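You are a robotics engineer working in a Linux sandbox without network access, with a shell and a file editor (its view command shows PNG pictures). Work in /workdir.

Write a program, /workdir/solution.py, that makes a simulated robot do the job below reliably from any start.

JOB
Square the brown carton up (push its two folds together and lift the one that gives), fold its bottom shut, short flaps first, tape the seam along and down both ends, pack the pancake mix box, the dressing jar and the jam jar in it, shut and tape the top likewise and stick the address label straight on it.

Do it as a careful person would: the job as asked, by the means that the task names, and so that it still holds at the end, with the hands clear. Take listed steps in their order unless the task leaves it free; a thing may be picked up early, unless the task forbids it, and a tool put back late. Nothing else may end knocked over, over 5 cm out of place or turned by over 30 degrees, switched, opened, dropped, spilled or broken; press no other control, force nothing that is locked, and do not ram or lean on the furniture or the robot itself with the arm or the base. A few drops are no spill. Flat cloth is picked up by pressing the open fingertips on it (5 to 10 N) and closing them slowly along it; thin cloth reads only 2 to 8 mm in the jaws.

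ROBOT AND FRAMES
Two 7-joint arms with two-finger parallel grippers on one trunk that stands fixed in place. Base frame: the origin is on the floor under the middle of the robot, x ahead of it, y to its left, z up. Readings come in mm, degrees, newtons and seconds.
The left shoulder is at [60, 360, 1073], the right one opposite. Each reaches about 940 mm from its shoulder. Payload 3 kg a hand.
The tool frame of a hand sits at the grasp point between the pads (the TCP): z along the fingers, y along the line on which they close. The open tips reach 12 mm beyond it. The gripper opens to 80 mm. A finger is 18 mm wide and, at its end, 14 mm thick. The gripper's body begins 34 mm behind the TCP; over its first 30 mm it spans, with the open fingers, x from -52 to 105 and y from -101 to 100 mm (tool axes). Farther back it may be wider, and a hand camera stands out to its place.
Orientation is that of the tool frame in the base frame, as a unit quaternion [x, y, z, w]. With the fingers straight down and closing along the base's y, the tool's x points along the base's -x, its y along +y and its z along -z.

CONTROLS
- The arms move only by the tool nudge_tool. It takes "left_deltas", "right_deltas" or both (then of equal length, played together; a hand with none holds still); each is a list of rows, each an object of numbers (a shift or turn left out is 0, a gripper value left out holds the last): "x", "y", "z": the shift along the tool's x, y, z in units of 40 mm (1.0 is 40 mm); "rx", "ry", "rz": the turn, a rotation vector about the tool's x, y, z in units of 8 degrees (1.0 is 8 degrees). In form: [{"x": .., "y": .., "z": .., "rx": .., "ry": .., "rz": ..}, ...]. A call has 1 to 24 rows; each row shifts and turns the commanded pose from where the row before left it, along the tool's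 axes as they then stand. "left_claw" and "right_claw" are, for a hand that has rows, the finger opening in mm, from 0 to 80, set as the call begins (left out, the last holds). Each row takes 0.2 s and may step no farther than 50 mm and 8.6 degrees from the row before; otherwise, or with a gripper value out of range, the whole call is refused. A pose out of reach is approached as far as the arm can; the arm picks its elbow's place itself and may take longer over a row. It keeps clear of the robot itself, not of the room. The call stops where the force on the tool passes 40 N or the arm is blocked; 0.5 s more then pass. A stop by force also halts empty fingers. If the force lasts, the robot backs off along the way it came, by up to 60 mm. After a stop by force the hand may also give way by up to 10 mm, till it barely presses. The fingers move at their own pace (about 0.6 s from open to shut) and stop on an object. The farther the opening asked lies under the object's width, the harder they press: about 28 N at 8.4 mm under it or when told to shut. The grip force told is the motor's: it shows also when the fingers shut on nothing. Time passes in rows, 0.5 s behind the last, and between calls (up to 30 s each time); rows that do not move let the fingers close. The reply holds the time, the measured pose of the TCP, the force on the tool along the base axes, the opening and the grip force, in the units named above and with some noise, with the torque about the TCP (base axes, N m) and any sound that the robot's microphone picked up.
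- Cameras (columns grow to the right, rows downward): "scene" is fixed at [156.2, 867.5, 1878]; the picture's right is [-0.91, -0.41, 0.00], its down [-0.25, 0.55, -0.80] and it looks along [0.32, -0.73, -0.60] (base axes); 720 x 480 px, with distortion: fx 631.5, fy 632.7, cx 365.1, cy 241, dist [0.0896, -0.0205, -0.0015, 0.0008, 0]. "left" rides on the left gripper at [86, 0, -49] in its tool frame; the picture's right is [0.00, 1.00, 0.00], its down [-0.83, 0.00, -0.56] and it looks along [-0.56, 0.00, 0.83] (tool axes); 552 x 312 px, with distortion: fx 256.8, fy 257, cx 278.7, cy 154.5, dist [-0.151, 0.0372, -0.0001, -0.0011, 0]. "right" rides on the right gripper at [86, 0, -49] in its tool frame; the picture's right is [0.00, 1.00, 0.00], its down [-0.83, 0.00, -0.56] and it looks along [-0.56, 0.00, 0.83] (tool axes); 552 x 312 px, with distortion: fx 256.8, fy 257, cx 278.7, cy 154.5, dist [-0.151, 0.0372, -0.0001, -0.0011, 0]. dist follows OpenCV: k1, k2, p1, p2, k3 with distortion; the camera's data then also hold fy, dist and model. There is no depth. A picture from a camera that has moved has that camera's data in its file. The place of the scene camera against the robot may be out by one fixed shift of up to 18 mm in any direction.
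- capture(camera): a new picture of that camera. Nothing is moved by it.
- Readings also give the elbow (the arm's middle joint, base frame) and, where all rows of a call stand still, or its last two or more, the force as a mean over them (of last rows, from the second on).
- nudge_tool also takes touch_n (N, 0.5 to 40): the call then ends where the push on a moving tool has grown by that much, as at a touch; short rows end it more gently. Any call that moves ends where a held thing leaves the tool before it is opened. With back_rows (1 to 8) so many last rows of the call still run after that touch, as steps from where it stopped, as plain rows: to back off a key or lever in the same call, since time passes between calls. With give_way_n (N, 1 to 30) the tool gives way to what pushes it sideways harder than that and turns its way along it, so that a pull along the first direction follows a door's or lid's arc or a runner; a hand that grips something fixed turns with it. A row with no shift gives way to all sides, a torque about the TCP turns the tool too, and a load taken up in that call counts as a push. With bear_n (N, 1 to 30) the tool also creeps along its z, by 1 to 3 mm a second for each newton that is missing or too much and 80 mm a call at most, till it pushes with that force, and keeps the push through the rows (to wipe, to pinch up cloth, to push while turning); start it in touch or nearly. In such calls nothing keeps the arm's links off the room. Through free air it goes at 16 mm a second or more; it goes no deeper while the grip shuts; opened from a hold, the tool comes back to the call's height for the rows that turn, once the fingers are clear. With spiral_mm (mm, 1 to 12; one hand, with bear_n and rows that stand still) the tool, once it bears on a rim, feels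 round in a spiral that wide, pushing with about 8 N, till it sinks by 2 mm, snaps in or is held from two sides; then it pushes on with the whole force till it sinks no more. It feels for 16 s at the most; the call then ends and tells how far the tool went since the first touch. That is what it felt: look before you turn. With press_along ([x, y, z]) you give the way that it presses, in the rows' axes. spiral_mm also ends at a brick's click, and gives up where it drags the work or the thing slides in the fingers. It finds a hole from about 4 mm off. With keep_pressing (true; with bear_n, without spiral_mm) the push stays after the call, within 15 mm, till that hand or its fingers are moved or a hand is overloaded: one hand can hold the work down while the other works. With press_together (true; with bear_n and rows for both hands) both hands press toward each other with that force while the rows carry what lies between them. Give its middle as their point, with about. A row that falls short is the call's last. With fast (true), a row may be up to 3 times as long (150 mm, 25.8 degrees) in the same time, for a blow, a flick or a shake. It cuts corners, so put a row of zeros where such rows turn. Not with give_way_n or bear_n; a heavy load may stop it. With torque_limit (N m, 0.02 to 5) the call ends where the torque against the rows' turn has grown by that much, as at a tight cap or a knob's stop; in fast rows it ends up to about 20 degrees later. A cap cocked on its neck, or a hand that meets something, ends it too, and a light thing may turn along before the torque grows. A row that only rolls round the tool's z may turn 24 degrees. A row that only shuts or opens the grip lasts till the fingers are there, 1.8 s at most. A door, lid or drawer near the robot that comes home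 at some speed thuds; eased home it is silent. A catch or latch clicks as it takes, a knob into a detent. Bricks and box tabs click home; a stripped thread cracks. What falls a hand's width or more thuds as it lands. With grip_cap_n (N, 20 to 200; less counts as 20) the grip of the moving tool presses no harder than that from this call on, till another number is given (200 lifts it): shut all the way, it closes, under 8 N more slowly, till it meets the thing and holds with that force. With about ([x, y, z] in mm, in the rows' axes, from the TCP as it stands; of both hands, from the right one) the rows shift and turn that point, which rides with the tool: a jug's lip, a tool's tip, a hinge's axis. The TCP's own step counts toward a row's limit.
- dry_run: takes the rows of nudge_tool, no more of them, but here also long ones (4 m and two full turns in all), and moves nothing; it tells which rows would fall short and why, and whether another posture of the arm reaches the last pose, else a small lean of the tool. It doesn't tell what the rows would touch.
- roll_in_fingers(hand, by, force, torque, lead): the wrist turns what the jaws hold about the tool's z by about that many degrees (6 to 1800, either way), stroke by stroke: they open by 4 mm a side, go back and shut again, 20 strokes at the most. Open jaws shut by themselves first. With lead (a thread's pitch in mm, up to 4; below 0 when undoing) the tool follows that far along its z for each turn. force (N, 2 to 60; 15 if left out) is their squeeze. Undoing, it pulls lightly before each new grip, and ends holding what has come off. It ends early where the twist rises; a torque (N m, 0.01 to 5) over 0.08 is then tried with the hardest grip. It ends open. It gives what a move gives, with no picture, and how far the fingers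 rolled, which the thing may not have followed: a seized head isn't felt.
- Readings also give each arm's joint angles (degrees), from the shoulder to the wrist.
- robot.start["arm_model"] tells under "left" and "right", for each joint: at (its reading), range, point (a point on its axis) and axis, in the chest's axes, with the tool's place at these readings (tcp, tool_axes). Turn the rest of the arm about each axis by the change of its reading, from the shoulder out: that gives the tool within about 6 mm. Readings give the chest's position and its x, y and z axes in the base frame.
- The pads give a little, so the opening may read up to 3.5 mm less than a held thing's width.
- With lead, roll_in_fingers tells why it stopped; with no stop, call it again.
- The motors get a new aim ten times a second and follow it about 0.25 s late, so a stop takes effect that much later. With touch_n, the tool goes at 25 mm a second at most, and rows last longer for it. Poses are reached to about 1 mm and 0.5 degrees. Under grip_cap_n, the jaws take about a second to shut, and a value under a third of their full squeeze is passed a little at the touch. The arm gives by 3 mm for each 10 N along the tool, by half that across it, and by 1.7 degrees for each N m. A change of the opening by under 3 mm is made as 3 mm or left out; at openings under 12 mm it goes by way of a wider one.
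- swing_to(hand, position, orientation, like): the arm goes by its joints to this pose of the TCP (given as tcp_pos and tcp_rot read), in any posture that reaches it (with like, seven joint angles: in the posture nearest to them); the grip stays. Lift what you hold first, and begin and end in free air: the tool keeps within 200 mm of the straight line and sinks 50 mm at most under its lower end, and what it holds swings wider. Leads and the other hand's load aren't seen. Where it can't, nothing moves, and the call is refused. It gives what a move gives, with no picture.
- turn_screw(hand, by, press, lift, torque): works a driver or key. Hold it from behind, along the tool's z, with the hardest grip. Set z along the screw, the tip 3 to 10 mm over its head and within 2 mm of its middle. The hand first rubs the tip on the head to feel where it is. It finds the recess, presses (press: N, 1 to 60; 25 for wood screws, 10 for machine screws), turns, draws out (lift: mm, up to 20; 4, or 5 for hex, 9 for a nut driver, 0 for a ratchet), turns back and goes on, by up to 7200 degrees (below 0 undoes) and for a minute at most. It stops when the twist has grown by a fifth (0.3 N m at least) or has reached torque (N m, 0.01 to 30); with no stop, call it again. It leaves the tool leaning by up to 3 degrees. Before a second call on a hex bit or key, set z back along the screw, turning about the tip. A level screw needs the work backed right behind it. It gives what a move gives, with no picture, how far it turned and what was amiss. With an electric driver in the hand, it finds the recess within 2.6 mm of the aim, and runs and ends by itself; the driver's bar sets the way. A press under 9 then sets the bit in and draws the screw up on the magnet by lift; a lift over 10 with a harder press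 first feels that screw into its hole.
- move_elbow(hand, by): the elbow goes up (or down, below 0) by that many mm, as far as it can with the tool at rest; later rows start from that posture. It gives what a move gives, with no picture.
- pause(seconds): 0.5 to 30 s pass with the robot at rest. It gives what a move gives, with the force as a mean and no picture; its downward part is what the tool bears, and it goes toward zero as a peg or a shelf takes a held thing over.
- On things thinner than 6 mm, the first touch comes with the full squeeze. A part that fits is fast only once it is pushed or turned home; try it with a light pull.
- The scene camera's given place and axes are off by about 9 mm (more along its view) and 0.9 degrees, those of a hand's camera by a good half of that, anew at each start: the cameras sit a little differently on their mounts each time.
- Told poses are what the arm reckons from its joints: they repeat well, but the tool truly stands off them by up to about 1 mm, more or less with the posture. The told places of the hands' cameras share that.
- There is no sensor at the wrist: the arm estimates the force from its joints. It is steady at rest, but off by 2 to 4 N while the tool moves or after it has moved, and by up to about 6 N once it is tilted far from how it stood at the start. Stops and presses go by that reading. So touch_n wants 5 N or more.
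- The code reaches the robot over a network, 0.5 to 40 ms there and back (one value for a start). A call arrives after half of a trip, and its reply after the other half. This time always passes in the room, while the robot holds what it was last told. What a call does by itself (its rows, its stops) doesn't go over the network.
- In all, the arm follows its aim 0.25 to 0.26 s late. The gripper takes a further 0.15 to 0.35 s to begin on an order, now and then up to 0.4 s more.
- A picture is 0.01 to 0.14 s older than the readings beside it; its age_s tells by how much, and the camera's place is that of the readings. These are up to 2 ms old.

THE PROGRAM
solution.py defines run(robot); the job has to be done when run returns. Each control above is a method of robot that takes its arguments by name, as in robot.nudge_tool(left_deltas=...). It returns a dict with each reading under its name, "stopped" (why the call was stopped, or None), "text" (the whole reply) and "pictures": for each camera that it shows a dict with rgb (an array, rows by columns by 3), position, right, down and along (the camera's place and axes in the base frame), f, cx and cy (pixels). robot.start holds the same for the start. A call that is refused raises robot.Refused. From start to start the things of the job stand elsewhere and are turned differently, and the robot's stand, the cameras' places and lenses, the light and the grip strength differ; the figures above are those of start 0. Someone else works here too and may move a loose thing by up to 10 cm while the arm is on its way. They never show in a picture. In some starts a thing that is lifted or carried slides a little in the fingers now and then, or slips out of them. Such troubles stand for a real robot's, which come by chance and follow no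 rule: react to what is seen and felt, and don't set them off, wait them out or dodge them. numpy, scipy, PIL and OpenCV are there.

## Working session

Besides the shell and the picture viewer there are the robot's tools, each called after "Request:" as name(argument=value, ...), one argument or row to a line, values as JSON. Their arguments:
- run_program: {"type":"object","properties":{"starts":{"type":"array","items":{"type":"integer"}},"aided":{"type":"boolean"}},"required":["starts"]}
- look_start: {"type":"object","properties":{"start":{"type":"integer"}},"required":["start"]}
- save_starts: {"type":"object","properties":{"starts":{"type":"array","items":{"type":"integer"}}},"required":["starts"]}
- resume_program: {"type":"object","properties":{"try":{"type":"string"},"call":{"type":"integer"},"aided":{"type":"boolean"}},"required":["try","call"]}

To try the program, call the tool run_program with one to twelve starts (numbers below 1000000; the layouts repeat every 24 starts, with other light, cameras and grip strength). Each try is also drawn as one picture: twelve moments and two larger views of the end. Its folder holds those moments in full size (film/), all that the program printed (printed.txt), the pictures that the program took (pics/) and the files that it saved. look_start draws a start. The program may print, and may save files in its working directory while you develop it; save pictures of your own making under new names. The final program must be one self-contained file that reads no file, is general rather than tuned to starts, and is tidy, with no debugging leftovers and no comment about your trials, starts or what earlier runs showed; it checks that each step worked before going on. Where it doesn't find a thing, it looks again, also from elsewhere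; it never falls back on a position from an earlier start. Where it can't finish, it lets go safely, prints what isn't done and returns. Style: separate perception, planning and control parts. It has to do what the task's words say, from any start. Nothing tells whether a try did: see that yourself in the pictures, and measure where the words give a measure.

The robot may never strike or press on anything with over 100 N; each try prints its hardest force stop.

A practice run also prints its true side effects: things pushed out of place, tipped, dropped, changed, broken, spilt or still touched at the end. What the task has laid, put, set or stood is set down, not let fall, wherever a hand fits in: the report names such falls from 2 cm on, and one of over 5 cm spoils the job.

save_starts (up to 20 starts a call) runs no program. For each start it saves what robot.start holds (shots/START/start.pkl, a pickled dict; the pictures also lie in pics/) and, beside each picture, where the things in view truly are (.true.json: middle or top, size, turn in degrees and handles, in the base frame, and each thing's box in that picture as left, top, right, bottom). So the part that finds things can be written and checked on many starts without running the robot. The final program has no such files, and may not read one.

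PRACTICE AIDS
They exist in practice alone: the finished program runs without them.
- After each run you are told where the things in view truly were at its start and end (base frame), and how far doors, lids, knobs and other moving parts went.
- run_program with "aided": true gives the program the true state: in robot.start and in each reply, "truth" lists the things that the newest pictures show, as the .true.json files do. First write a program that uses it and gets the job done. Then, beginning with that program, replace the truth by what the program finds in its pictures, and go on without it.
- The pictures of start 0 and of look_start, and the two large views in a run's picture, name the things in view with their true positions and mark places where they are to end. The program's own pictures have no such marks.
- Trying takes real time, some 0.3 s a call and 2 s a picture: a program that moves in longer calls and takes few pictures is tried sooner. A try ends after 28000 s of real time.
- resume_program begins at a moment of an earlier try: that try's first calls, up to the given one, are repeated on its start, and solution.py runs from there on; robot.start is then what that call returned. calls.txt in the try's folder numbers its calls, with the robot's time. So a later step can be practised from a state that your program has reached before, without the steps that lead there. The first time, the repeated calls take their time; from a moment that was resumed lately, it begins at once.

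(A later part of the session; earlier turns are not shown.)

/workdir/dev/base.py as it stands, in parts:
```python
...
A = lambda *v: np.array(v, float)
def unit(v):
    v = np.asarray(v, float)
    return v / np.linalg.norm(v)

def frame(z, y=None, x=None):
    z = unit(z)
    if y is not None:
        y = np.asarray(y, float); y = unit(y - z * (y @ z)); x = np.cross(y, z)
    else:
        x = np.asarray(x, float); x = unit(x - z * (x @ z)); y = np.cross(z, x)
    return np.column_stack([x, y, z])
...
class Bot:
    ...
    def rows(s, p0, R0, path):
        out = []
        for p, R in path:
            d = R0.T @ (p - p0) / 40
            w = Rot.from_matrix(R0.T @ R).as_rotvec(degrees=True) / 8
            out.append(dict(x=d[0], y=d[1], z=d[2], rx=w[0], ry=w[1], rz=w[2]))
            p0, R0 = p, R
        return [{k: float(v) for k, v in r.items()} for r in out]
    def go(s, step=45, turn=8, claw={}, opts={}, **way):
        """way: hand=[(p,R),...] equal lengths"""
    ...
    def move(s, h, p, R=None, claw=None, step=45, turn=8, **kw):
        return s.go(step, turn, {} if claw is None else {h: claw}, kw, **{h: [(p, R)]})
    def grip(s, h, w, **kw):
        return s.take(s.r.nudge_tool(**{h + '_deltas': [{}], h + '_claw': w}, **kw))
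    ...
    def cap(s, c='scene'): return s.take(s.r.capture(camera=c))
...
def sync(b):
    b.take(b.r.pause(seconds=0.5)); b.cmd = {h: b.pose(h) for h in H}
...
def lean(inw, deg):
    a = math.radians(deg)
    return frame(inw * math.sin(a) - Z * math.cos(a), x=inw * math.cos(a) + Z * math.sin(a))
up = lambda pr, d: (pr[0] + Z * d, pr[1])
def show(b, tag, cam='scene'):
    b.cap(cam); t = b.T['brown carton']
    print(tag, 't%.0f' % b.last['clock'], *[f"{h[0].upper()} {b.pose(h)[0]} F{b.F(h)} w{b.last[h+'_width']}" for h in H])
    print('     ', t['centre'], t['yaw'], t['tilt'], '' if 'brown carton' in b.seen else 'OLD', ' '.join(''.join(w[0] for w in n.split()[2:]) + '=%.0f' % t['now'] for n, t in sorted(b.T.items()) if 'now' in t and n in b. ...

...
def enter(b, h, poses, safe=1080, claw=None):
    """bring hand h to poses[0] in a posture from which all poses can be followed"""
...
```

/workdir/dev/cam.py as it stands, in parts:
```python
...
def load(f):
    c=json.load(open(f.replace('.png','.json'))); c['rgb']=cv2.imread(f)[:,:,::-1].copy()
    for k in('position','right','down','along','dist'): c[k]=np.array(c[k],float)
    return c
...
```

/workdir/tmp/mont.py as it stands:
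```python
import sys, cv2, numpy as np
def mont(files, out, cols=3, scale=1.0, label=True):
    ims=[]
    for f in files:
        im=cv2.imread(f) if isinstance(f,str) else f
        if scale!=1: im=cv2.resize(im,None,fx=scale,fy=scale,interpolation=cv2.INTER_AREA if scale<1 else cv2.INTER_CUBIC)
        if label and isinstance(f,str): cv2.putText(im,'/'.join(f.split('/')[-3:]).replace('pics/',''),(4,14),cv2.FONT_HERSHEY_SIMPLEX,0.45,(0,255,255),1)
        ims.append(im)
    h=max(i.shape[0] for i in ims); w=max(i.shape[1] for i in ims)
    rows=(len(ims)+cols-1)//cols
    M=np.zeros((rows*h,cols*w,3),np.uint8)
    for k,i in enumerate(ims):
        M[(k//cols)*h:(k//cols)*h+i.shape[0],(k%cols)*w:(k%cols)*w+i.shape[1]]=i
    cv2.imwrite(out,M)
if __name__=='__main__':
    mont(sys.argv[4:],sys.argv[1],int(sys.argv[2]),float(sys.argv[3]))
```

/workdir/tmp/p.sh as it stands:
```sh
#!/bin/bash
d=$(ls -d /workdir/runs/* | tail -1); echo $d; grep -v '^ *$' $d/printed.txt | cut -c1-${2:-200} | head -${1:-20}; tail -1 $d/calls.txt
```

```bash
cd /workdir
cat > dev/box.py <<'EOF'

class Box:
    def __init__(s, c, yaw, zl):
        a = math.radians(yaw); s.ex = A(math.cos(a), math.sin(a), 0); s.ey = A(-math.sin(a), math.cos(a), 0); s.c = A(c[0], c[1], zl)
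    def at(s, x, y, z=0): return s.c + s.ex * x + s.ey * y + Z * z
def truebox(b, zl=918):
    T = b.T; p = np.array(T['brown carton']['centre']); a = T['brown carton']['yaw']
    bx = Box(p, a, zl); bx.c = bx.c + bx.ey * 76.75
    print('  box', bx.c, a); return bx
def flapedge(hinge, inw, a):
    f = math.radians(a); n = -inw * math.cos(f) + Z * math.sin(f); d = inw * math.sin(f) + Z * math.cos(f)
    return hinge + d * 76 + n * 3.5
def shortpose(bx, end, a, press, lam=28, lat=15):
    R = lean(bx.ey, lam); inw = -end * bx.ex; hinge = bx.at(end * 105, lat, -4.5)
    e = flapedge(hinge, inw, a) - inw * 6
    if a > 90:
        e = flapedge(hinge, inw, 90) - inw * 6; e[2] -= 56 * math.tan(math.radians(a - 90))
    return e - Z * press - R @ A(-9, 0, 12), R
EOF
cat > tmp/mk.sh <<'EOF'
#!/bin/bash
cat /workdir/dev/base.py /workdir/dev/box.py - > /workdir/solution.py
python -m py_compile /workdir/solution.py
EOF
tmp/mk.sh <<'EOF'
def run(robot):
    b = Bot(robot); sync(b)
    p, R = b.cmd['left']
    b.go(step=10, left=[(p + [0, 0, 8], R), (p + [-8, 50, 8], R), (p + [-8, 50, 0], R)]); b.grip('left', 30)
    b.move('left', p + [-8, 65, 60], R); b.move('left', [520, 50, 1100]); show(b, 'free')
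    bx = truebox(b)
    for end in (1, -1):
        first = shortpose(bx, end, 0, 0)
        if end == 1: enter(b, 'right', [up(first, 30), first, shortpose(bx, 1, 110, 0), shortpose(bx, -1, 0, 0), shortpose(bx, -1, 110, 0)], claw=0)
        else: b.move('right', *up(first, 30))
        b.move('right', *up(first, 4), step=10); b.move('right', *up(first, -5), step=2); show(b, 'press')
        pr = lambda x: np.interp(x, [0, 20, 45, 90], [5, 5.5, 3.5, 2.5])
        b.go(step=5, right=[shortpose(bx, end, x, pr(x)) for x in range(5, 91, 5)]); show(b, 'fold 90')
        b.go(step=5, right=[shortpose(bx, end, x, pr(x)) for x in range(95, 111, 5)]); show(b, 'fold 110')
        b.go(step=8, right=[shortpose(bx, end, x, 0) for x in (100, 90, 80, 70, 60, 50)] + [up(shortpose(bx, end, 50, 0), 60)]); show(b, 'rest')
    bx = truebox(b); R = lean(bx.ey, 28); hold = bx.at(0, 15, -1) - R @ A(-9, 0, 12), R
    b.move('right', *up(hold, 70), claw=80); b.move('right', *up(hold, -2), step=5); show(b, 'hold')
EOF
grep -n "capture" runs/024_start11/calls.txt | tail -2
```

```text
92:92 111.7 s capture
94:94 112.5 s capture
```

Request:
resume_program(
  try="024_start11",
  call=94,
  aided=true,
)

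```text
start 11: the program ran to its end; ended at 165 s after 31 calls; force stops 0; side effects: food carton left bottom is still touched; food carton right bottom is still touched; picture: runs/029_start11/film.png
truly, at the start (base frame, mm): brown carton middle [707.0, -255.0, 742.0], turned -90.0 degrees; pancake mix box middle [578.0, 11.0, 761.0], turned 94.0 degrees; brown carton inside top [662.0, -255.0, 818.0], turned -90.0 degrees; dressing jar middle [779.0, -50.0, 772.0], turned 37.0 degrees; jam jar middle [723.0, 80.0, 772.0], turned -146.0 degrees; address label middle [687.0, -615.0, 815.0], turned -90.0 degrees; brown carton back bottom flap middle [618.0, -405.0, 751.0], turned to 0.0 degrees (shut 90.0, open 0.0); brown carton right bottom flap middle [622.0, -435.0, 744.0], turned to -0.0 degrees (shut 90.0, open 0.0); brown carton front bottom flap middle [618.0, -255.0, 742.0], turned to 0.0 degrees (shut 90.0, open 0.0); brown carton left bottom flap middle [622.0, -225.0, 748.0], turned to 0.0 degrees (shut 90.0, open 0.0); brown carton back wall middle [707.0, -405.0, 751.0], turned to 178.0 degrees (shut 90.0, open 0.0); brown carton right wall middle [707.0, -435.0, 744.0], turned to 2.0 degrees (shut 90.0, open 0.0); brown carton left wall middle [707.0, -225.0, 748.0], turned to 2.0 degrees (shut 90.0, open 0.0)
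truly, at the end (base frame, mm): brown carton middle [648.0, -324.0, 866.0], turned 0.0 degrees; pancake mix box middle [578.0, 11.0, 761.0], turned 94.0 degrees; brown carton inside top [648.0, -247.0, 911.0], turned 0.0 degrees; dressing jar middle [779.0, -50.0, 772.0], turned 37.0 degrees; jam jar middle [723.0, 80.0, 772.0], turned -146.0 degrees; address label middle [687.0, -615.0, 815.0], turned -90.0 degrees; brown carton back bottom flap middle [650.0, -170.0, 955.0], turned to -0.1 degrees (shut 90.0, open 0.0); brown carton right bottom flap middle [717.0, -246.0, 914.0], turned to 89.4 degrees (shut 90.0, open 0.0); brown carton left bottom flap middle [580.0, -248.0, 914.0], turned to 89.0 degrees (shut 90.0, open 0.0); brown carton back wall middle [650.0, -170.0, 866.0], turned to 90.9 degrees (shut 90.0, open 0.0); brown carton front bottom flap middle [648.0, -323.0, 955.0], turned to 0.3 degrees (shut 90.0, open 0.0); brown carton right wall middle [756.0, -246.0, 866.0], turned to 89.1 degrees (shut 90.0, open 0.0); brown carton left wall middle [542.0, -247.0, 866.0], turned to 89.1 degrees (shut 90.0, open 0.0); brown carton back top flap middle [650.0, -171.0, 778.0], turned to 1.0 degrees (shut 90.0, open 0.0); brown carton front top flap middle [648.0, -323.0, 778.0], turned to 0.8 degrees (shut 90.0, open 0.0); brown carton right top flap middle [756.0, -246.0, 782.0], turned to -0.0 degrees (shut 90.0, open 0.0)
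truly, parts that move: brown carton back bottom flap turns from 90 (shut) to 0 (open) degrees: 0 at the start, -0.1 to 0 on the way, -0.1 at the end; brown carton right bottom flap turns from 90 (shut) to 0 (open) degrees: -0 at the start, -0.2 to 108.1 on the way, 89.4 at the end; brown carton front bottom flap turns from 90 (shut) to 0 (open) degrees: 0 at the start, 0 to 0.3 on the way, 0.3 at the end; brown carton left bottom flap turns from 90 (shut) to 0 (open) degrees: 0 at the start, 0 to 109.8 on the way, 89 at the end; brown carton back wall turns from 90 (shut) to 0 (open) degrees: 178 at the start, 90.8 to 178 on the way, 90.9 at the end; brown carton right wall turns from 90 (shut) to 0 (open) degrees: 2 at the start, 2 to 89.2 on the way, 89.1 at the end; brown carton left wall turns from 90 (shut) to 0 (open) degrees: 2 at the start, 2 to 89.2 on the way, 89.1 at the end; brown carton back top flap turns from 90 (shut) to 0 (open) degrees: 0 at the start, -0.6 to 1 on the way, 1 at the end
free t120 L [ 521.4   51.1 1098.7] F[-0.4 -3.1 -1.9] w30.1 R [ 651.5 -600.1 1099.5] F[0.7 0.  0.3] w29.6
      [646.0, -324.0, 866.0] 0.0 90  bw=93 lw=87
  box [ 646.  -247.2  918. ] 0.0
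press t127 L [ 521.4   50.3 1098.4] F[-1.3 -1.3 -0.6] w30.1 R [ 761.7 -229.8 1004.1] F[0.7 0.3 9.6] w0.0
      [646.0, -324.0, 867.0] 0.0 90  bw=93 lw=87 rw=87
fold 90 t135 L [ 521.5   50.3 1098.4] F[-1.4 -1.2 -0.5] w30.1 R [ 681.6 -229.   930.5] F[-0.6  0.   3.3] w0.0
      [646.0, -325.0, 866.0] 0.0 90  bw=92 ftf=1 lw=88 rbf=90 rw=88
fold 110 t137 L [ 521.4   50.3 1098.4] F[-1.5 -1.2 -0.7] w30.1 R [ 681.4 -229.2  910.8] F[0.3 0.5 4.1] w0.0
      [643.0, -325.0, 866.0] 0.0 90  bw=92 ftf=1 lw=88 rbf=108 rw=88
rest t141 L [ 521.6   50.2 1098.3] F[-1.1 -1.2 -1.1] w30.1 R [ 701.6 -229.4 1040.4] F[ 2.2 -0.4  2. ] w0.0
      [646.0, -325.0, 866.0] 0.0 90  bw=92 ftf=1 lw=88 rbf=55 rw=88
press t146 L [ 521.2   50.3 1098.6] F[-1.7 -1.7 -0.6] w30.1 R [ 532.6 -228.6 1003.5] F[ 0.2 -0.5  7.6] w0.0
      [646.0, -325.0, 867.0] 0.0 90  bw=92 ftf=1 lw=88 rbf=55 rw=88
fold 90 t154 L [ 521.2   50.3 1098.6] F[-1.4 -2.  -0.6] w30.1 R [ 611.1 -228.2  931.8] F[-0.6  1.   3.9] w0.0
      [649.0, -324.0, 866.0] 0.0 90  bw=91 ftf=1 lbf=89 lw=89 rbf=58 rw=89
fold 110 t156 L [ 521.1   50.3 1098.7] F[-1.7 -2.  -0.5] w30.1 R [ 610.8 -227.9  911.1] F[-2.4 -1.   6.4] w0.0
      [652.0, -323.0, 866.0] 0.0 90  bw=91 ftf=1 lbf=110 lw=89 rbf=75 rw=89
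rest t160 L [ 521.3   50.3 1098.5] F[-1.6 -1.9 -1. ] w30.1 R [ 591.3 -228.8 1040.7] F[1.  1.  2.1] w0.0
      [649.0, -323.0, 866.0] 0.0 90  bw=91 ftf=1 lbf=55 lw=89 rbf=55 rw=89
  box [ 649.  -246.2  918. ] 0.0
hold t165 L [ 521.2   50.4 1098.5] F[-0.8 -1.2 -1.8] w30.1 R [ 649.6 -227.9  931.2] F[0.  1.3 6.5] w79.8
      [648.0, -324.0, 866.0] 0.0 90  bw=91 ftf=1 lbf=89 lw=89 rbf=89 rw=89
```

```bash
cd /workdir; cat >> dev/box.py <<'EOF'
def longpose(bx, side, a, press, x=-70, out=30, back=5):
    inw = -side * bx.ey; hinge = bx.at(x, side * 75, 0)
    z = unit(-Z + inw * math.tan(math.radians(out)) + bx.ex * math.tan(math.radians(back)))
    R = frame(z, x=-bx.ex)
    return flapedge(hinge, inw, a) - Z * press - R @ A(9, 0, 12), R
EOF
tmp/mk.sh <<'EOF'
def run(robot):
    b = Bot(robot); sync(b); b.cap()
    bx = truebox(b)
    P = lambda a, pr: longpose(bx, 1, a, pr)
    first = P(0, 0)
    enter(b, 'left', [up(first, 40), first, P(45, 0), P(90, 0)], claw=0)
    b.move('left', *up(first, 4), step=10); b.move('left', *up(first, -6), step=2); show(b, 'press')
    pr = lambda x: np.interp(x, [0, 20, 45, 90], [6, 7, 5, 3])
    for a in (15, 30, 40):
        b.go(step=5, left=[P(x, pr(x)) for x in (a - 10, a - 5, a)]); show(b, 'fold %d' % a)
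    p, R = b.cmd['right']
    b.move('right', p - R[:, 2] * 25, step=5); show(b, 'holder up')
    b.move('right', p - R[:, 2] * 150); show(b, 'holder off')
    for a in (55, 70, 80, 90):
        b.go(step=5, left=[P(x, pr(x)) for x in (a - 10, a - 5, a)]); show(b, 'fold %d' % a)
EOF
tmp/p.sh 0
```

```text
/workdir/runs/029_start11
125 165.2 s capture
```

Request:
resume_program(
  try="029_start11",
  call=125,
  aided=true,
)

```text
start 11: the program crashed; ended at 168 s after 4 calls; force stops 0; side effects: food carton left bottom is still touched; food carton right bottom is still touched; picture: runs/030_start11/film.png
truly, at the start (base frame, mm): brown carton middle [707.0, -255.0, 742.0], turned -90.0 degrees; pancake mix box middle [578.0, 11.0, 761.0], turned 94.0 degrees; brown carton inside top [662.0, -255.0, 818.0], turned -90.0 degrees; dressing jar middle [779.0, -50.0, 772.0], turned 37.0 degrees; jam jar middle [723.0, 80.0, 772.0], turned -146.0 degrees; address label middle [687.0, -615.0, 815.0], turned -90.0 degrees; brown carton back bottom flap middle [618.0, -405.0, 751.0], turned to 0.0 degrees (shut 90.0, open 0.0); brown carton right bottom flap middle [622.0, -435.0, 744.0], turned to -0.0 degrees (shut 90.0, open 0.0); brown carton front bottom flap middle [618.0, -255.0, 742.0], turned to 0.0 degrees (shut 90.0, open 0.0); brown carton left bottom flap middle [622.0, -225.0, 748.0], turned to 0.0 degrees (shut 90.0, open 0.0); brown carton back wall middle [707.0, -405.0, 751.0], turned to 178.0 degrees (shut 90.0, open 0.0); brown carton right wall middle [707.0, -435.0, 744.0], turned to 2.0 degrees (shut 90.0, open 0.0); brown carton left wall middle [707.0, -225.0, 748.0], turned to 2.0 degrees (shut 90.0, open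 0.0)
truly, at the end (base frame, mm): brown carton middle [648.0, -324.0, 866.0], turned 0.0 degrees; pancake mix box middle [578.0, 11.0, 761.0], turned 94.0 degrees; brown carton inside top [648.0, -247.0, 911.0], turned 0.0 degrees; dressing jar middle [779.0, -50.0, 772.0], turned 37.0 degrees; jam jar middle [723.0, 80.0, 772.0], turned -146.0 degrees; address label middle [687.0, -615.0, 815.0], turned -90.0 degrees; brown carton back bottom flap middle [650.0, -170.0, 955.0], turned to -0.1 degrees (shut 90.0, open 0.0); brown carton right bottom flap middle [717.0, -246.0, 914.0], turned to 89.4 degrees (shut 90.0, open 0.0); brown carton left bottom flap middle [580.0, -248.0, 914.0], turned to 89.0 degrees (shut 90.0, open 0.0); brown carton back wall middle [650.0, -170.0, 866.0], turned to 90.9 degrees (shut 90.0, open 0.0); brown carton front bottom flap middle [648.0, -323.0, 955.0], turned to 0.3 degrees (shut 90.0, open 0.0); brown carton right wall middle [756.0, -246.0, 866.0], turned to 89.1 degrees (shut 90.0, open 0.0); brown carton left wall middle [542.0, -247.0, 866.0], turned to 89.1 degrees (shut 90.0, open 0.0); brown carton back top flap middle [650.0, -171.0, 778.0], turned to 0.9 degrees (shut 90.0, open 0.0); brown carton front top flap middle [648.0, -323.0, 778.0], turned to 0.8 degrees (shut 90.0, open 0.0); brown carton right top flap middle [756.0, -246.0, 782.0], turned to -0.0 degrees (shut 90.0, open 0.0)
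truly, parts that move: brown carton back bottom flap turns from 90 (shut) to 0 (open) degrees: 0 at the start, -0.1 to 0 on the way, -0.1 at the end; brown carton right bottom flap turns from 90 (shut) to 0 (open) degrees: -0 at the start, -0.2 to 108.1 on the way, 89.4 at the end; brown carton front bottom flap turns from 90 (shut) to 0 (open) degrees: 0 at the start, 0 to 0.3 on the way, 0.3 at the end; brown carton left bottom flap turns from 90 (shut) to 0 (open) degrees: 0 at the start, 0 to 109.8 on the way, 89 at the end; brown carton back wall turns from 90 (shut) to 0 (open) degrees: 178 at the start, 90.8 to 178 on the way, 90.9 at the end; brown carton right wall turns from 90 (shut) to 0 (open) degrees: 2 at the start, 2 to 89.2 on the way, 89.1 at the end; brown carton left wall turns from 90 (shut) to 0 (open) degrees: 2 at the start, 2 to 89.2 on the way, 89.1 at the end; brown carton back top flap turns from 90 (shut) to 0 (open) degrees: 0 at the start, -0.6 to 1 on the way, 0.9 at the end
  box [ 648.  -247.2  918. ] 0.0
  plan left (array([ 71.,  28., -35.,  91.,  47.,  50.,  17.]), 52)
Traceback (most recent call last):
  File "solution.py", line 215, in run
    enter(b, 'left', [up(first, 40), first, P(45, 0), P(90, 0)], claw=0)
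    ~~~~~^^^^^^^^^^^^^^^^^^^^^^^^^^^^^^^^^^^^^^^^^^^^^^^^^^^^^^^^^^^^^^^
  File "solution.py", line 183, in enter
    b.swing(h, *hi, like=[float(v) for v in best[1]])
    ~~~~~~~^^^^^^^^^^^^^^^^^^^^^^^^^^^^^^^^^^^^^^^^^^
  File "solution.py", line 80, in swing
    rep = s.take(s.r.swing_to(hand=h, position=[float(v) for v in p], orientation=[float(v) for v in Rot.from_matrix(R).as_quat()], **kw))
                 ~~~~~~~~~~~~^^^^^^^^^^^^^^^^^^^^^^^^^^^^^^^^^^^^^^^^^^^^^^^^^^^^^^^^^^^^^^^^^^^^^^^^^^^^^^^^^^^^^^^^^^^^^^^^^^^^^^^^^^^^
Refused: it found no way there; nothing moved
```

```bash
cd /workdir; cat >> dev/box.py <<'EOF'
def dry(b, h, poses):
    rep = b.r.dry_run(**{h + '_deltas': b.rows(*b.cmd[h], poses)})
    return rep['text'].replace('\n', ' | ')[:420]
EOF
tmp/mk.sh <<'EOF'
def run(robot):
    b = Bot(robot); sync(b); b.cap()
    bx = truebox(b)
    P = lambda a, pr, **k: longpose(bx, 1, a, pr, **k)
    first = P(0, 0)
    enter(b, 'left', [(first[0] + [-60, 120, 80], first[1]), up(first, 40), first, P(45, 0), P(90, 0)], claw=0)
    for k in [dict(), dict(x=-90), dict(x=-90, back=20), dict(x=-90, back=35), dict(x=-90, out=45, back=20)]:
        print(k, dry(b, 'left', [up(P(0, 0, **k), 30)] + [P(a, 5, **k) for a in (0, 15, 30, 45)]))
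EOF
```

```text
(no output)
```

Request:
resume_program(
  try="029_start11",
  call=125,
  aided=true,
)

```text
start 11: the program ran to its end; ended at 173 s after 10 calls; force stops 0; side effects: food carton left bottom is still touched; food carton right bottom is still touched; picture: runs/031_start11/film.png
truly, at the start (base frame, mm): brown carton middle [707.0, -255.0, 742.0], turned -90.0 degrees; pancake mix box middle [578.0, 11.0, 761.0], turned 94.0 degrees; brown carton inside top [662.0, -255.0, 818.0], turned -90.0 degrees; dressing jar middle [779.0, -50.0, 772.0], turned 37.0 degrees; jam jar middle [723.0, 80.0, 772.0], turned -146.0 degrees; address label middle [687.0, -615.0, 815.0], turned -90.0 degrees; brown carton back bottom flap middle [618.0, -405.0, 751.0], turned to 0.0 degrees (shut 90.0, open 0.0); brown carton right bottom flap middle [622.0, -435.0, 744.0], turned to -0.0 degrees (shut 90.0, open 0.0); brown carton front bottom flap middle [618.0, -255.0, 742.0], turned to 0.0 degrees (shut 90.0, open 0.0); brown carton left bottom flap middle [622.0, -225.0, 748.0], turned to 0.0 degrees (shut 90.0, open 0.0); brown carton back wall middle [707.0, -405.0, 751.0], turned to 178.0 degrees (shut 90.0, open 0.0); brown carton right wall middle [707.0, -435.0, 744.0], turned to 2.0 degrees (shut 90.0, open 0.0); brown carton left wall middle [707.0, -225.0, 748.0], turned to 2.0 degrees (shut 90.0, open 0.0)
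truly, at the end (base frame, mm): brown carton middle [648.0, -324.0, 866.0], turned 0.0 degrees; pancake mix box middle [578.0, 11.0, 761.0], turned 94.0 degrees; brown carton inside top [648.0, -247.0, 911.0], turned 0.0 degrees; dressing jar middle [779.0, -50.0, 772.0], turned 37.0 degrees; jam jar middle [723.0, 80.0, 772.0], turned -146.0 degrees; address label middle [687.0, -615.0, 815.0], turned -90.0 degrees; brown carton back bottom flap middle [650.0, -170.0, 955.0], turned to -0.1 degrees (shut 90.0, open 0.0); brown carton right bottom flap middle [718.0, -246.0, 913.0], turned to 89.6 degrees (shut 90.0, open 0.0); brown carton left bottom flap middle [580.0, -248.0, 914.0], turned to 89.2 degrees (shut 90.0, open 0.0); brown carton back wall middle [650.0, -170.0, 866.0], turned to 90.9 degrees (shut 90.0, open 0.0); brown carton front bottom flap middle [648.0, -324.0, 955.0], turned to 0.3 degrees (shut 90.0, open 0.0); brown carton right wall middle [756.0, -246.0, 866.0], turned to 89.1 degrees (shut 90.0, open 0.0); brown carton left wall middle [542.0, -247.0, 866.0], turned to 89.1 degrees (shut 90.0, open 0.0); brown carton back top flap middle [650.0, -171.0, 778.0], turned to 0.8 degrees (shut 90.0, open 0.0); brown carton front top flap middle [648.0, -323.0, 778.0], turned to 0.9 degrees (shut 90.0, open 0.0); brown carton right top flap middle [756.0, -247.0, 782.0], turned to -0.0 degrees (shut 90.0, open 0.0)
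truly, parts that move: brown carton back bottom flap turns from 90 (shut) to 0 (open) degrees: 0 at the start, -0.1 to 0 on the way, -0.1 at the end; brown carton right bottom flap turns from 90 (shut) to 0 (open) degrees: -0 at the start, -0 to 89.6 on the way, 89.6 at the end; brown carton front bottom flap turns from 90 (shut) to 0 (open) degrees: 0 at the start, 0 to 0.3 on the way, 0.3 at the end; brown carton left bottom flap turns from 90 (shut) to 0 (open) degrees: 0 at the start, 0 to 89.2 on the way, 89.2 at the end; brown carton back wall turns from 90 (shut) to 0 (open) degrees: 178 at the start, 90.9 to 178 on the way, 90.9 at the end; brown carton right wall turns from 90 (shut) to 0 (open) degrees: 2 at the start, 2 to 89.1 on the way, 89.1 at the end; brown carton left wall turns from 90 (shut) to 0 (open) degrees: 2 at the start, 2 to 89.1 on the way, 89.1 at the end; brown carton back top flap turns from 90 (shut) to 0 (open) degrees: 1 at the start, 0.8 to 1 on the way, 0.8 at the end
  box [ 648.  -247.2  918. ] 0.0
  plan left (array([ 71.,   3., -33., 121.,  36.,  40.,  14.]), 53)
  swung [61.4, 2.5, -24.2, 120.5, 35.3, 39.9, 14.3]
{} left hand would fall short: row 1, 2, 3, 4, 5 (row 1: the arm would meet the other arm; short by 55.0 mm and 0.0 degrees; no clear posture reaches the last pose from here; it does with the tool turned by [-30.0, -1.0, -2.0] degrees about the base axes)
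{'x': -90} left hand would fall short: row 1, 2, 3, 4, 5 (row 1: the arm would meet the other arm; short by 38.0 mm and 0.0 degrees; no clear posture reaches the last pose from here; it does with the tool turned by [-11.0, -10.0, 5.0] degrees about the base axes)
{'x': -90, 'back': 20} left hand would fall short: row 1, 4, 5 (row 1: the arm would meet the other arm; short by 21.0 mm and 2.0 degrees; no clear posture reaches the last pose from here; it does with the tool turned by [-14.0, -2.0, -4.0] degrees about the base axes)
{'x': -90, 'back': 35} every row is in reach
{'x': -90, 'out': 45, 'back': 20} every row is in reach
```

```bash
cd /workdir; tmp/p.sh 0; tmp/mk.sh <<'EOF'
def run(robot):
    b = Bot(robot); sync(b); b.cap()
    bx = truebox(b)
    P = lambda a, pr: longpose(bx, 1, a, pr, x=-85, out=35, back=35)
    first = P(0, 0)
    b.move('left', *up(first, 15))
    b.move('left', *up(first, 4), step=10); b.move('left', *up(first, -6), step=2); show(b, 'press')
    pr = lambda x: np.interp(x, [0, 20, 45, 90], [6, 7, 5, 3])
    for a in (15, 30, 45):
        b.go(step=5, left=[P(x, pr(x)) for x in (a - 10, a - 5, a)]); show(b, 'fold %d' % a)
    p, R = b.cmd['right']
    b.move('right', p - R[:, 2] * 25, step=5); show(b, 'holder up')
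    b.move('right', p - R[:, 2] * 150); show(b, 'holder off')
    for a in (60, 75, 90):
        b.go(step=5, left=[P(x, pr(x)) for x in (a - 10, a - 5, a)]); show(b, 'fold %d' % a)
EOF
```

```text
/workdir/runs/031_start11
135 172.8 s dry_run
```

Request:
resume_program(
  try="031_start11",
  call=135,
  aided=true,
)

```text
start 11: the program ran to its end; ended at 191 s after 22 calls; force stops 0; side effects: food carton back bottom is still touched; picture: runs/032_start11/film.png
truly, at the start (base frame, mm): brown carton middle [707.0, -255.0, 742.0], turned -90.0 degrees; pancake mix box middle [578.0, 11.0, 761.0], turned 94.0 degrees; brown carton inside top [662.0, -255.0, 818.0], turned -90.0 degrees; dressing jar middle [779.0, -50.0, 772.0], turned 37.0 degrees; jam jar middle [723.0, 80.0, 772.0], turned -146.0 degrees; address label middle [687.0, -615.0, 815.0], turned -90.0 degrees; brown carton back bottom flap middle [618.0, -405.0, 751.0], turned to 0.0 degrees (shut 90.0, open 0.0); brown carton right bottom flap middle [622.0, -435.0, 744.0], turned to -0.0 degrees (shut 90.0, open 0.0); brown carton front bottom flap middle [618.0, -255.0, 742.0], turned to 0.0 degrees (shut 90.0, open 0.0); brown carton left bottom flap middle [622.0, -225.0, 748.0], turned to 0.0 degrees (shut 90.0, open 0.0); brown carton back wall middle [707.0, -405.0, 751.0], turned to 178.0 degrees (shut 90.0, open 0.0); brown carton right wall middle [707.0, -435.0, 744.0], turned to 2.0 degrees (shut 90.0, open 0.0); brown carton left wall middle [707.0, -225.0, 748.0], turned to 2.0 degrees (shut 90.0, open 0.0)
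truly, at the end (base frame, mm): brown carton middle [648.0, -330.0, 866.0], turned 1.0 degrees; pancake mix box middle [578.0, 11.0, 761.0], turned 94.0 degrees; brown carton inside top [647.0, -253.0, 911.0], turned 1.0 degrees; dressing jar middle [779.0, -50.0, 772.0], turned 37.0 degrees; jam jar middle [723.0, 80.0, 772.0], turned -146.0 degrees; address label middle [687.0, -615.0, 815.0], turned -90.0 degrees; brown carton left bottom flap middle [580.0, -254.0, 913.0], turned to 90.0 degrees (shut 90.0, open 0.0); brown carton left wall middle [541.0, -254.0, 866.0], turned to 88.8 degrees (shut 90.0, open 0.0); brown carton back bottom flap middle [649.0, -214.0, 917.0], turned to 90.3 degrees (shut 90.0, open 0.0); brown carton front bottom flap middle [648.0, -330.0, 955.0], turned to 0.3 degrees (shut 90.0, open 0.0); brown carton back wall middle [649.0, -176.0, 866.0], turned to 91.2 degrees (shut 90.0, open 0.0); brown carton right bottom flap middle [717.0, -252.0, 913.0], turned to 90.0 degrees (shut 90.0, open 0.0); brown carton left top flap middle [541.0, -254.0, 781.0], turned to 0.0 degrees (shut 90.0, open 0.0); brown carton back top flap middle [649.0, -176.0, 778.0], turned to -0.7 degrees (shut 90.0, open 0.0); brown carton front top flap middle [648.0, -327.0, 778.0], turned to 3.8 degrees (shut 90.0, open 0.0); brown carton right wall middle [755.0, -252.0, 866.0], turned to 88.8 degrees (shut 90.0, open 0.0)
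truly, parts that move: brown carton back bottom flap turns from 90 (shut) to 0 (open) degrees: 0 at the start, -0.1 to 90.3 on the way, 90.3 at the end; brown carton right bottom flap turns from 90 (shut) to 0 (open) degrees: -0 at the start, -0 to 90 on the way, 90 at the end; brown carton front bottom flap turns from 90 (shut) to 0 (open) degrees: 0 at the start, 0 to 0.3 on the way, 0.3 at the end; brown carton left bottom flap turns from 90 (shut) to 0 (open) degrees: 0 at the start, 0 to 90 on the way, 90 at the end; brown carton back wall turns from 90 (shut) to 0 (open) degrees: 178 at the start, 90.9 to 178 on the way, 91.2 at the end; brown carton right wall turns from 90 (shut) to 0 (open) degrees: 2 at the start, 2 to 89.1 on the way, 88.8 at the end; brown carton left wall turns from 90 (shut) to 0 (open) degrees: 2 at the start, 2 to 89.1 on the way, 88.8 at the end; brown carton back top flap turns from 90 (shut) to 0 (open) degrees: 1 at the start, -0.8 to 1 on the way, -0.7 at the end
  box [ 648.  -247.2  918. ] 0.0
press t178 L [ 565.4 -159.4 1003.1] F[-1.  -1.5  4.5] w0.0 R [ 649.5 -228.4  931.1] F[0.3 0.8 6.5] w80.0
      [648.0, -324.0, 866.0] 0.0 90  bbf=1 btf=1 bw=91 ftf=1 lbf=89 lw=89 rbf=90 rw=89
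fold 15 t180 L [ 565.5 -177.5 1000.9] F[-1.9  3.5  4.8] w0.0 R [ 649.6 -229.3  931. ] F[ 0.  -0.7  6.4] w80.0
      [648.0, -325.0, 866.0] 0.0 90  bbf=14 bw=91 ftf=2 lbf=89 lw=89 rbf=90 rw=89
fold 30 t181 L [ 565.7 -196.9  994.3] F[-1.5  0.7  4.2] w0.0 R [ 649.6 -229.2  931.1] F[ 0.1 -0.2  6.6] w80.0
      [648.0, -326.0, 866.0] 0.0 90  bbf=29 btf=-1 bw=91 ftf=2 lbf=89 lw=89 rbf=89 rw=89
fold 45 t183 L [ 565.6 -213.6  982.8] F[-1.2  2.6  1.8] w0.0 R [ 649.5 -229.2  931. ] F[-0.8 -0.5  6.9] w80.0
      [648.0, -326.0, 866.0] 0.0 90  bbf=44 btf=-1 bw=91 ftf=2 lbf=89 lw=89 rbf=90 rw=89
holder up t185 L [ 565.5 -214.1  983.3] F[-1.4  1.1  2.2] w0.0 R [ 649.  -239.3  953.1] F[ 0.7 -0.1  0.5] w80.0
      [648.0, -327.0, 866.0] 1.0 90  bbf=44 btf=-1 bw=91 ftf=3 lbf=85 lw=89 rbf=87 rw=89
holder off t186 L [ 565.5 -214.2  983.4] F[-0.4  0.9  1.7] w0.0 R [ 649.4 -299.  1062.7] F[0.3 0.8 1.7] w80.0
      [648.0, -327.0, 866.0] 1.0 90  bbf=44 btf=-1 bw=91 ftf=3 lbf=85 lw=89 rbf=87 rw=89
fold 60 t188 L [ 565.7 -226.5  969.4] F[-1.   0.6  4.9] w0.0 R [ 649.2 -299.  1062.9] F[0.4 0.7 2. ] w80.0
      [648.0, -328.0, 866.0] 1.0 90  bbf=58 btf=-1 bw=91 ftf=4 lbf=87 lw=89 rbf=88 rw=89
fold 75 t190 L [ 565.3 -234.7  951.9] F[ 1.  -0.4  3.3] w0.0 R [ 649.3 -299.  1062.9] F[0.4 0.7 2.1] w80.0
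      [648.0, -328.0, 867.0] 1.0 90  bbf=76 btf=-1 bw=91 ftf=4 lbf=89 lw=89 rbf=89 rw=89
fold 90 t191 L [ 565.2 -238.   936.4] F[-2.2  0.1 10.8] w0.0 R [ 649.1 -298.9 1063. ] F[0.4 0.8 2. ] w80.0
      [648.0, -330.0, 866.0] 1.0 90  bbf=90 btf=-1 bw=91 ftf=4 lbf=90 lw=89 rbf=90 rw=89
```

```bash
cd /workdir; tmp/p.sh 0; for r in 011 012 013 014 015; do d=$(ls -d runs/${r}_*); echo == $d; sed -n '/^def run/,$p' $d/solution.py | head -40; done 2>/dev/null | cut -c1-220 | sed -n '1,110p'; python3 - <<'EOF'
import json
for c in ['scene','right']:
    for t in json.load(open(f'/workdir/shots/11/pics/000_{c}.true.json'))['things']:
        if 'gun' in t['name']: print(t)
EOF
```

```text
/workdir/runs/032_start11
157 191.3 s capture
== runs/011_start11
def run(robot):
    b = Bot(robot)
    b.go(claw=dict(left=0, right=30), left=[([600, 0, 1000], frame([0, 0, -1], x=[0, -1, 0]))], right=[([707, -330, 900], DOWN)])
    b.move('right', [707, -330, 790])
    b.move('right', [707, -330, 761], step=5)
    b.move('right', [630, -295, 761], step=3)
    b.move('right', [630, -295, 850], claw=0); b.st('up', 'right')
    RR = rot([1, 0, 0], 10) @ frame([0, 0, -1], x=[0, 1, 0]); RL = rot([1, 0, 0], -10) @ frame([0, 0, -1], x=[0, -1, 0])
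    c = np.array(b.T['brown carton']['centre'])
    yl = c[1] + 105 + 11; yr = c[1] - 255 - 11; x = c[0]
    zl, zr = 754.5, 759.5
    b.go(left=[([x, yl + 5, 850], RL)], right=[([x, yr - 5, 850], RR)])
    b.go(step=10, left=[([x, yl + 5, zl + 10], RL)], right=[([x, yr - 5, zr + 10], RR)])
    b.go(step=2, left=[([x, yl + 5, zl], RL)], right=[([x, yr - 5, zr], RR)]); b.st('down')
    for push, up in [(4, 0), (8, 0), (8, 8)]:
        b.go(step=2, left=[([x, yl - push, zl], RL)], right=[([x, yr + push, zr + up], RR)]); b.st('in %d %d' % (push, up), 'scene')
    for a, push in [(10, 8), (20, 6), (30, 5), (40, 4), (50, 4), (58, 4)]:
        y = c[1] - 105 - 150 * math.cos(math.radians(a)) - 11 + push; z = zr + 150 * math.sin(math.radians(a)) - 5
        b.go(step=3, left=[([x, yl - push, zl], RL)], right=[([x, y, z], RR)]); b.st('arc %d' % a, 'scene')
    for a in [50, 40, 30, 20]:
        y = c[1] - 105 - 150 * math.cos(math.radians(a)) - 11 ; z = zr + 150 * math.sin(math.radians(a)) - 5
        b.go(step=3, left=[([x, yl, zl], RL)], right=[([x, y, z], RR)]); b.st('arc %d' % a, 'scene')
    b.move('right', b.cmd['right'][0] + [0, -20, 0], step=3); b.st('back', 'scene')
    b.take(robot.pause(seconds=10)); b.st('later', 'scene')
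== runs/012_start1
def run(robot):
    b = Bot(robot)
    b.go(claw=dict(left=80, right=30), left=[([500, 150, 1050], DOWN)], right=[([660, -350, 900], DOWN)])
    b.move('right', [660, -350, 790])
    b.move('right', [660, -350, 761], step=5)
    b.move('right', [600, -340, 761], step=3)
    b.move('right', [600, -340, 900], claw=44)
    b.look('right', A(720, -480, 1050), [890, -520, 760], [0, 1, 0])
    g, u, v = gun(b)
    hub = g + 37.5 * u + 12.5 * v; hub[2] = 793
    d = unit((hub - [60, -360, 0]) * [1, 1, 0]); side = A(-d[1], d[0], 0)
    R = frame(d * math.sin(0.35) - A(0, 0, math.cos(0.35)), y=side)
    tip = R @ [9, 0, 12]
    b.move('right', hub - tip + [0, 0, 30], R)
    b.move('right', hub - tip + [0, 0, 4], R, step=10); b.st('above')
    b.move('right', hub - tip + [0, 0, -4], R, step=2); b.st('press')
    b.move('right', hub - tip + [-80, 20, -4], R, step=4); b.st('drag')
    b.move('right', hub - tip + [-80, 20, 60], R)
    b.look('right', A(680, -480, 1020), [820, -500, 760], [0, 1, 0])
    g, u, v = gun(b)
    p = g - 42 * u - 17 * v
    R = frame([0, 0, -1], x=-u)
    b.move('right', p + [0, 0, 80], R, claw=50)
    b.move('right', p, R, step=10); b.st('at', 'right')
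    b.grip('right', 0); b.st('grip')
    b.move('right', p + [0, 0, 150], R, step=15); b.st('lift', 'right'); gun(b); print(b.last['right_wrist_torque'], b.last['right_grip_force'])
    b.move('right', [650, -330, 1000], frame([0, 0, -1], x=[0, -1, 0]), step=25, turn=5); b.st('mid', 'scene'); gun(b)
    b.look('left', A(650, -30, 1100), [680, -150, 1000], [1, 0, 0]); gun(b)
== runs/013_start1
def run(robot):
    b = Bot(robot)
    b.go(claw=dict(left=80, right=30), left=[([500, 150, 1050], DOWN)], right=[([660, -350, 900], DOWN)])
    b.move('right', [660, -350, 790])
    b.move('right', [660, -350, 761], step=5)
    b.move('right', [580, -340, 761], step=3)
    b.move('right', [580, -340, 900], claw=44)
    b.look('right', A(720, -480, 1050), [890, -520, 760], [0, 1, 0])
    g, u, v = gun(b)
    hub = g + 37.5 * u + 12.5 * v; hub[2] = 793
    d = unit((hub - [60, -360, 0]) * [1, 1, 0]); side = A(-d[1], d[0], 0)
    R = frame(d * math.sin(0.35) - A(0, 0, math.cos(0.35)), y=side)
    tip = R @ [9, 0, 12]
    b.move('right', hub - tip + [0, 0, 30], R)
    b.move('right', hub - tip + [0, 0, 4], R, step=10); b.st('above')
    b.move('right', hub - tip + [0, 0, -7], R, step=2); b.st('press')
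    b.move('right', hub - tip + [-125, 50, -6], R, step=4); b.st('drag')
    b.move('right', hub - tip + [-125, 50, 60], R)
    b.look('right', A(660, -480, 1020), [790, -480, 760], [0, 1, 0])
    g, u, v = gun(b)
    p = g - 42 * u - 17 * v
    R = frame([0, 0, -1], x=-u)
    b.move('right', p + [0, 0, 80], R, claw=50)
    b.move('right', p, R, step=10); b.st('at')
    b.grip('right', 0); b.st('grip')
    b.move('right', p + [0, 0, 150], R, step=15); b.st('lift', 'right'); gun(b)
    b.move('right', [650, -400, 1000], frame([0, 0, -1], x=[-1, 0, 0]), step=25, turn=5)
    b.move('right', *gunpose([830, -330, 830], 45, [-1, 0, 0]), step=25, turn=5); b.st('mid')
    b.look('left', A(740, -130, 900), [790, -330, 790], [1, 0, 0]); gun(b)
    for c, p in [([830, -330, 760], 45), ([830, -330, 753], 45), ([830, -330, 749], 45), ([800, -330, 749], 45), ([760, -330, 749], 45), ([750, -330, 790], 45)]:
        b.move('right', *gunpose(c, p, [-1, 0, 0]), step=4); b.st(str(c), 'left'); print(b.last['right_wrist_torque'])
== runs/014_start11
def run(robot):
    b = Bot(robot)
    L, RL = b.pose('left'); P, RR = b.pose('right')
    for dy in (5, 10, 20):
        b.go(step=3, left=[(L + [0, dy, 0], RL)], right=[(P + [0, -dy, dy * 0.5], RR)]); b.st('out', 'scene'); parts(b)
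    b.go(left=[(L + [0, 25, 150], RL)], right=[(P + [0, -60, 100], RR)]); b.st('out', 'scene'); parts(b)
    b.take(robot.pause(seconds=20)); b.st('later', 'scene'); parts(b)
    for n, t in b.T.items():
        if 'carton' in n: print(t)
== runs/015_start1
def run(robot):
    b = Bot(robot); sync(b)
    b.look('left', A(700, -150, 930), [660, -330, 760], [1, 0, 0])
    pull = [-1, 0, 0]
    for c, p in [([695, -330, 790], 60), ([695, -330, 766], 60), ([695, -330, 761], 60), ([695, -330, 758], 60), ([675, -330, 758], 60), ([640, -330, 758], 60), ([600, -330, 758], 60), ([590, -330, 775], 60), ([580, -330
        b.move('right', *gunpose(c, p, pull), step=4 if c[2] != 790 else 20); b.take(robot.pause(seconds=0.5)); b.st(str(c), 'left'); print(b.last['right_wrist_torque'])
    print(sorted(b.T))
    print([b.T[n] for n in b.T if 'tape' in n])
```

```bash
cd /workdir; ls runs/013_start1/pics runs/015_start1/pics | grep png | tr '\n' ' '; python3 - <<'EOF'
import json
for s in (1,11):
  for c in ['scene','right']:
    for t in json.load(open(f'/workdir/shots/{s}/pics/000_{c}.true.json'))['things']:
        if 'gun' in t['name'] or 'tape' in t['name']: print(s,c,t)
EOF
f=($(ls runs/013_start1/pics/*.png)); python3 tmp/mont.py tmp/m.png 2 1.3 ${f[1]} ${f[2]} ${f[3]} ${f[8]}
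```

```text
000_left.png 000_right.png 000_scene.png 011_right.png 020_right.png 027_right.png 032_left.png 035_left.png 037_left.png 039_left.png 041_left.png 044_left.png 046_left.png 034_left.png 038_left.png 041_left.png 045_left.png 048_left.png 051_left.png 055_left.png 058_left.png 062_left.png 065_left.png 
```

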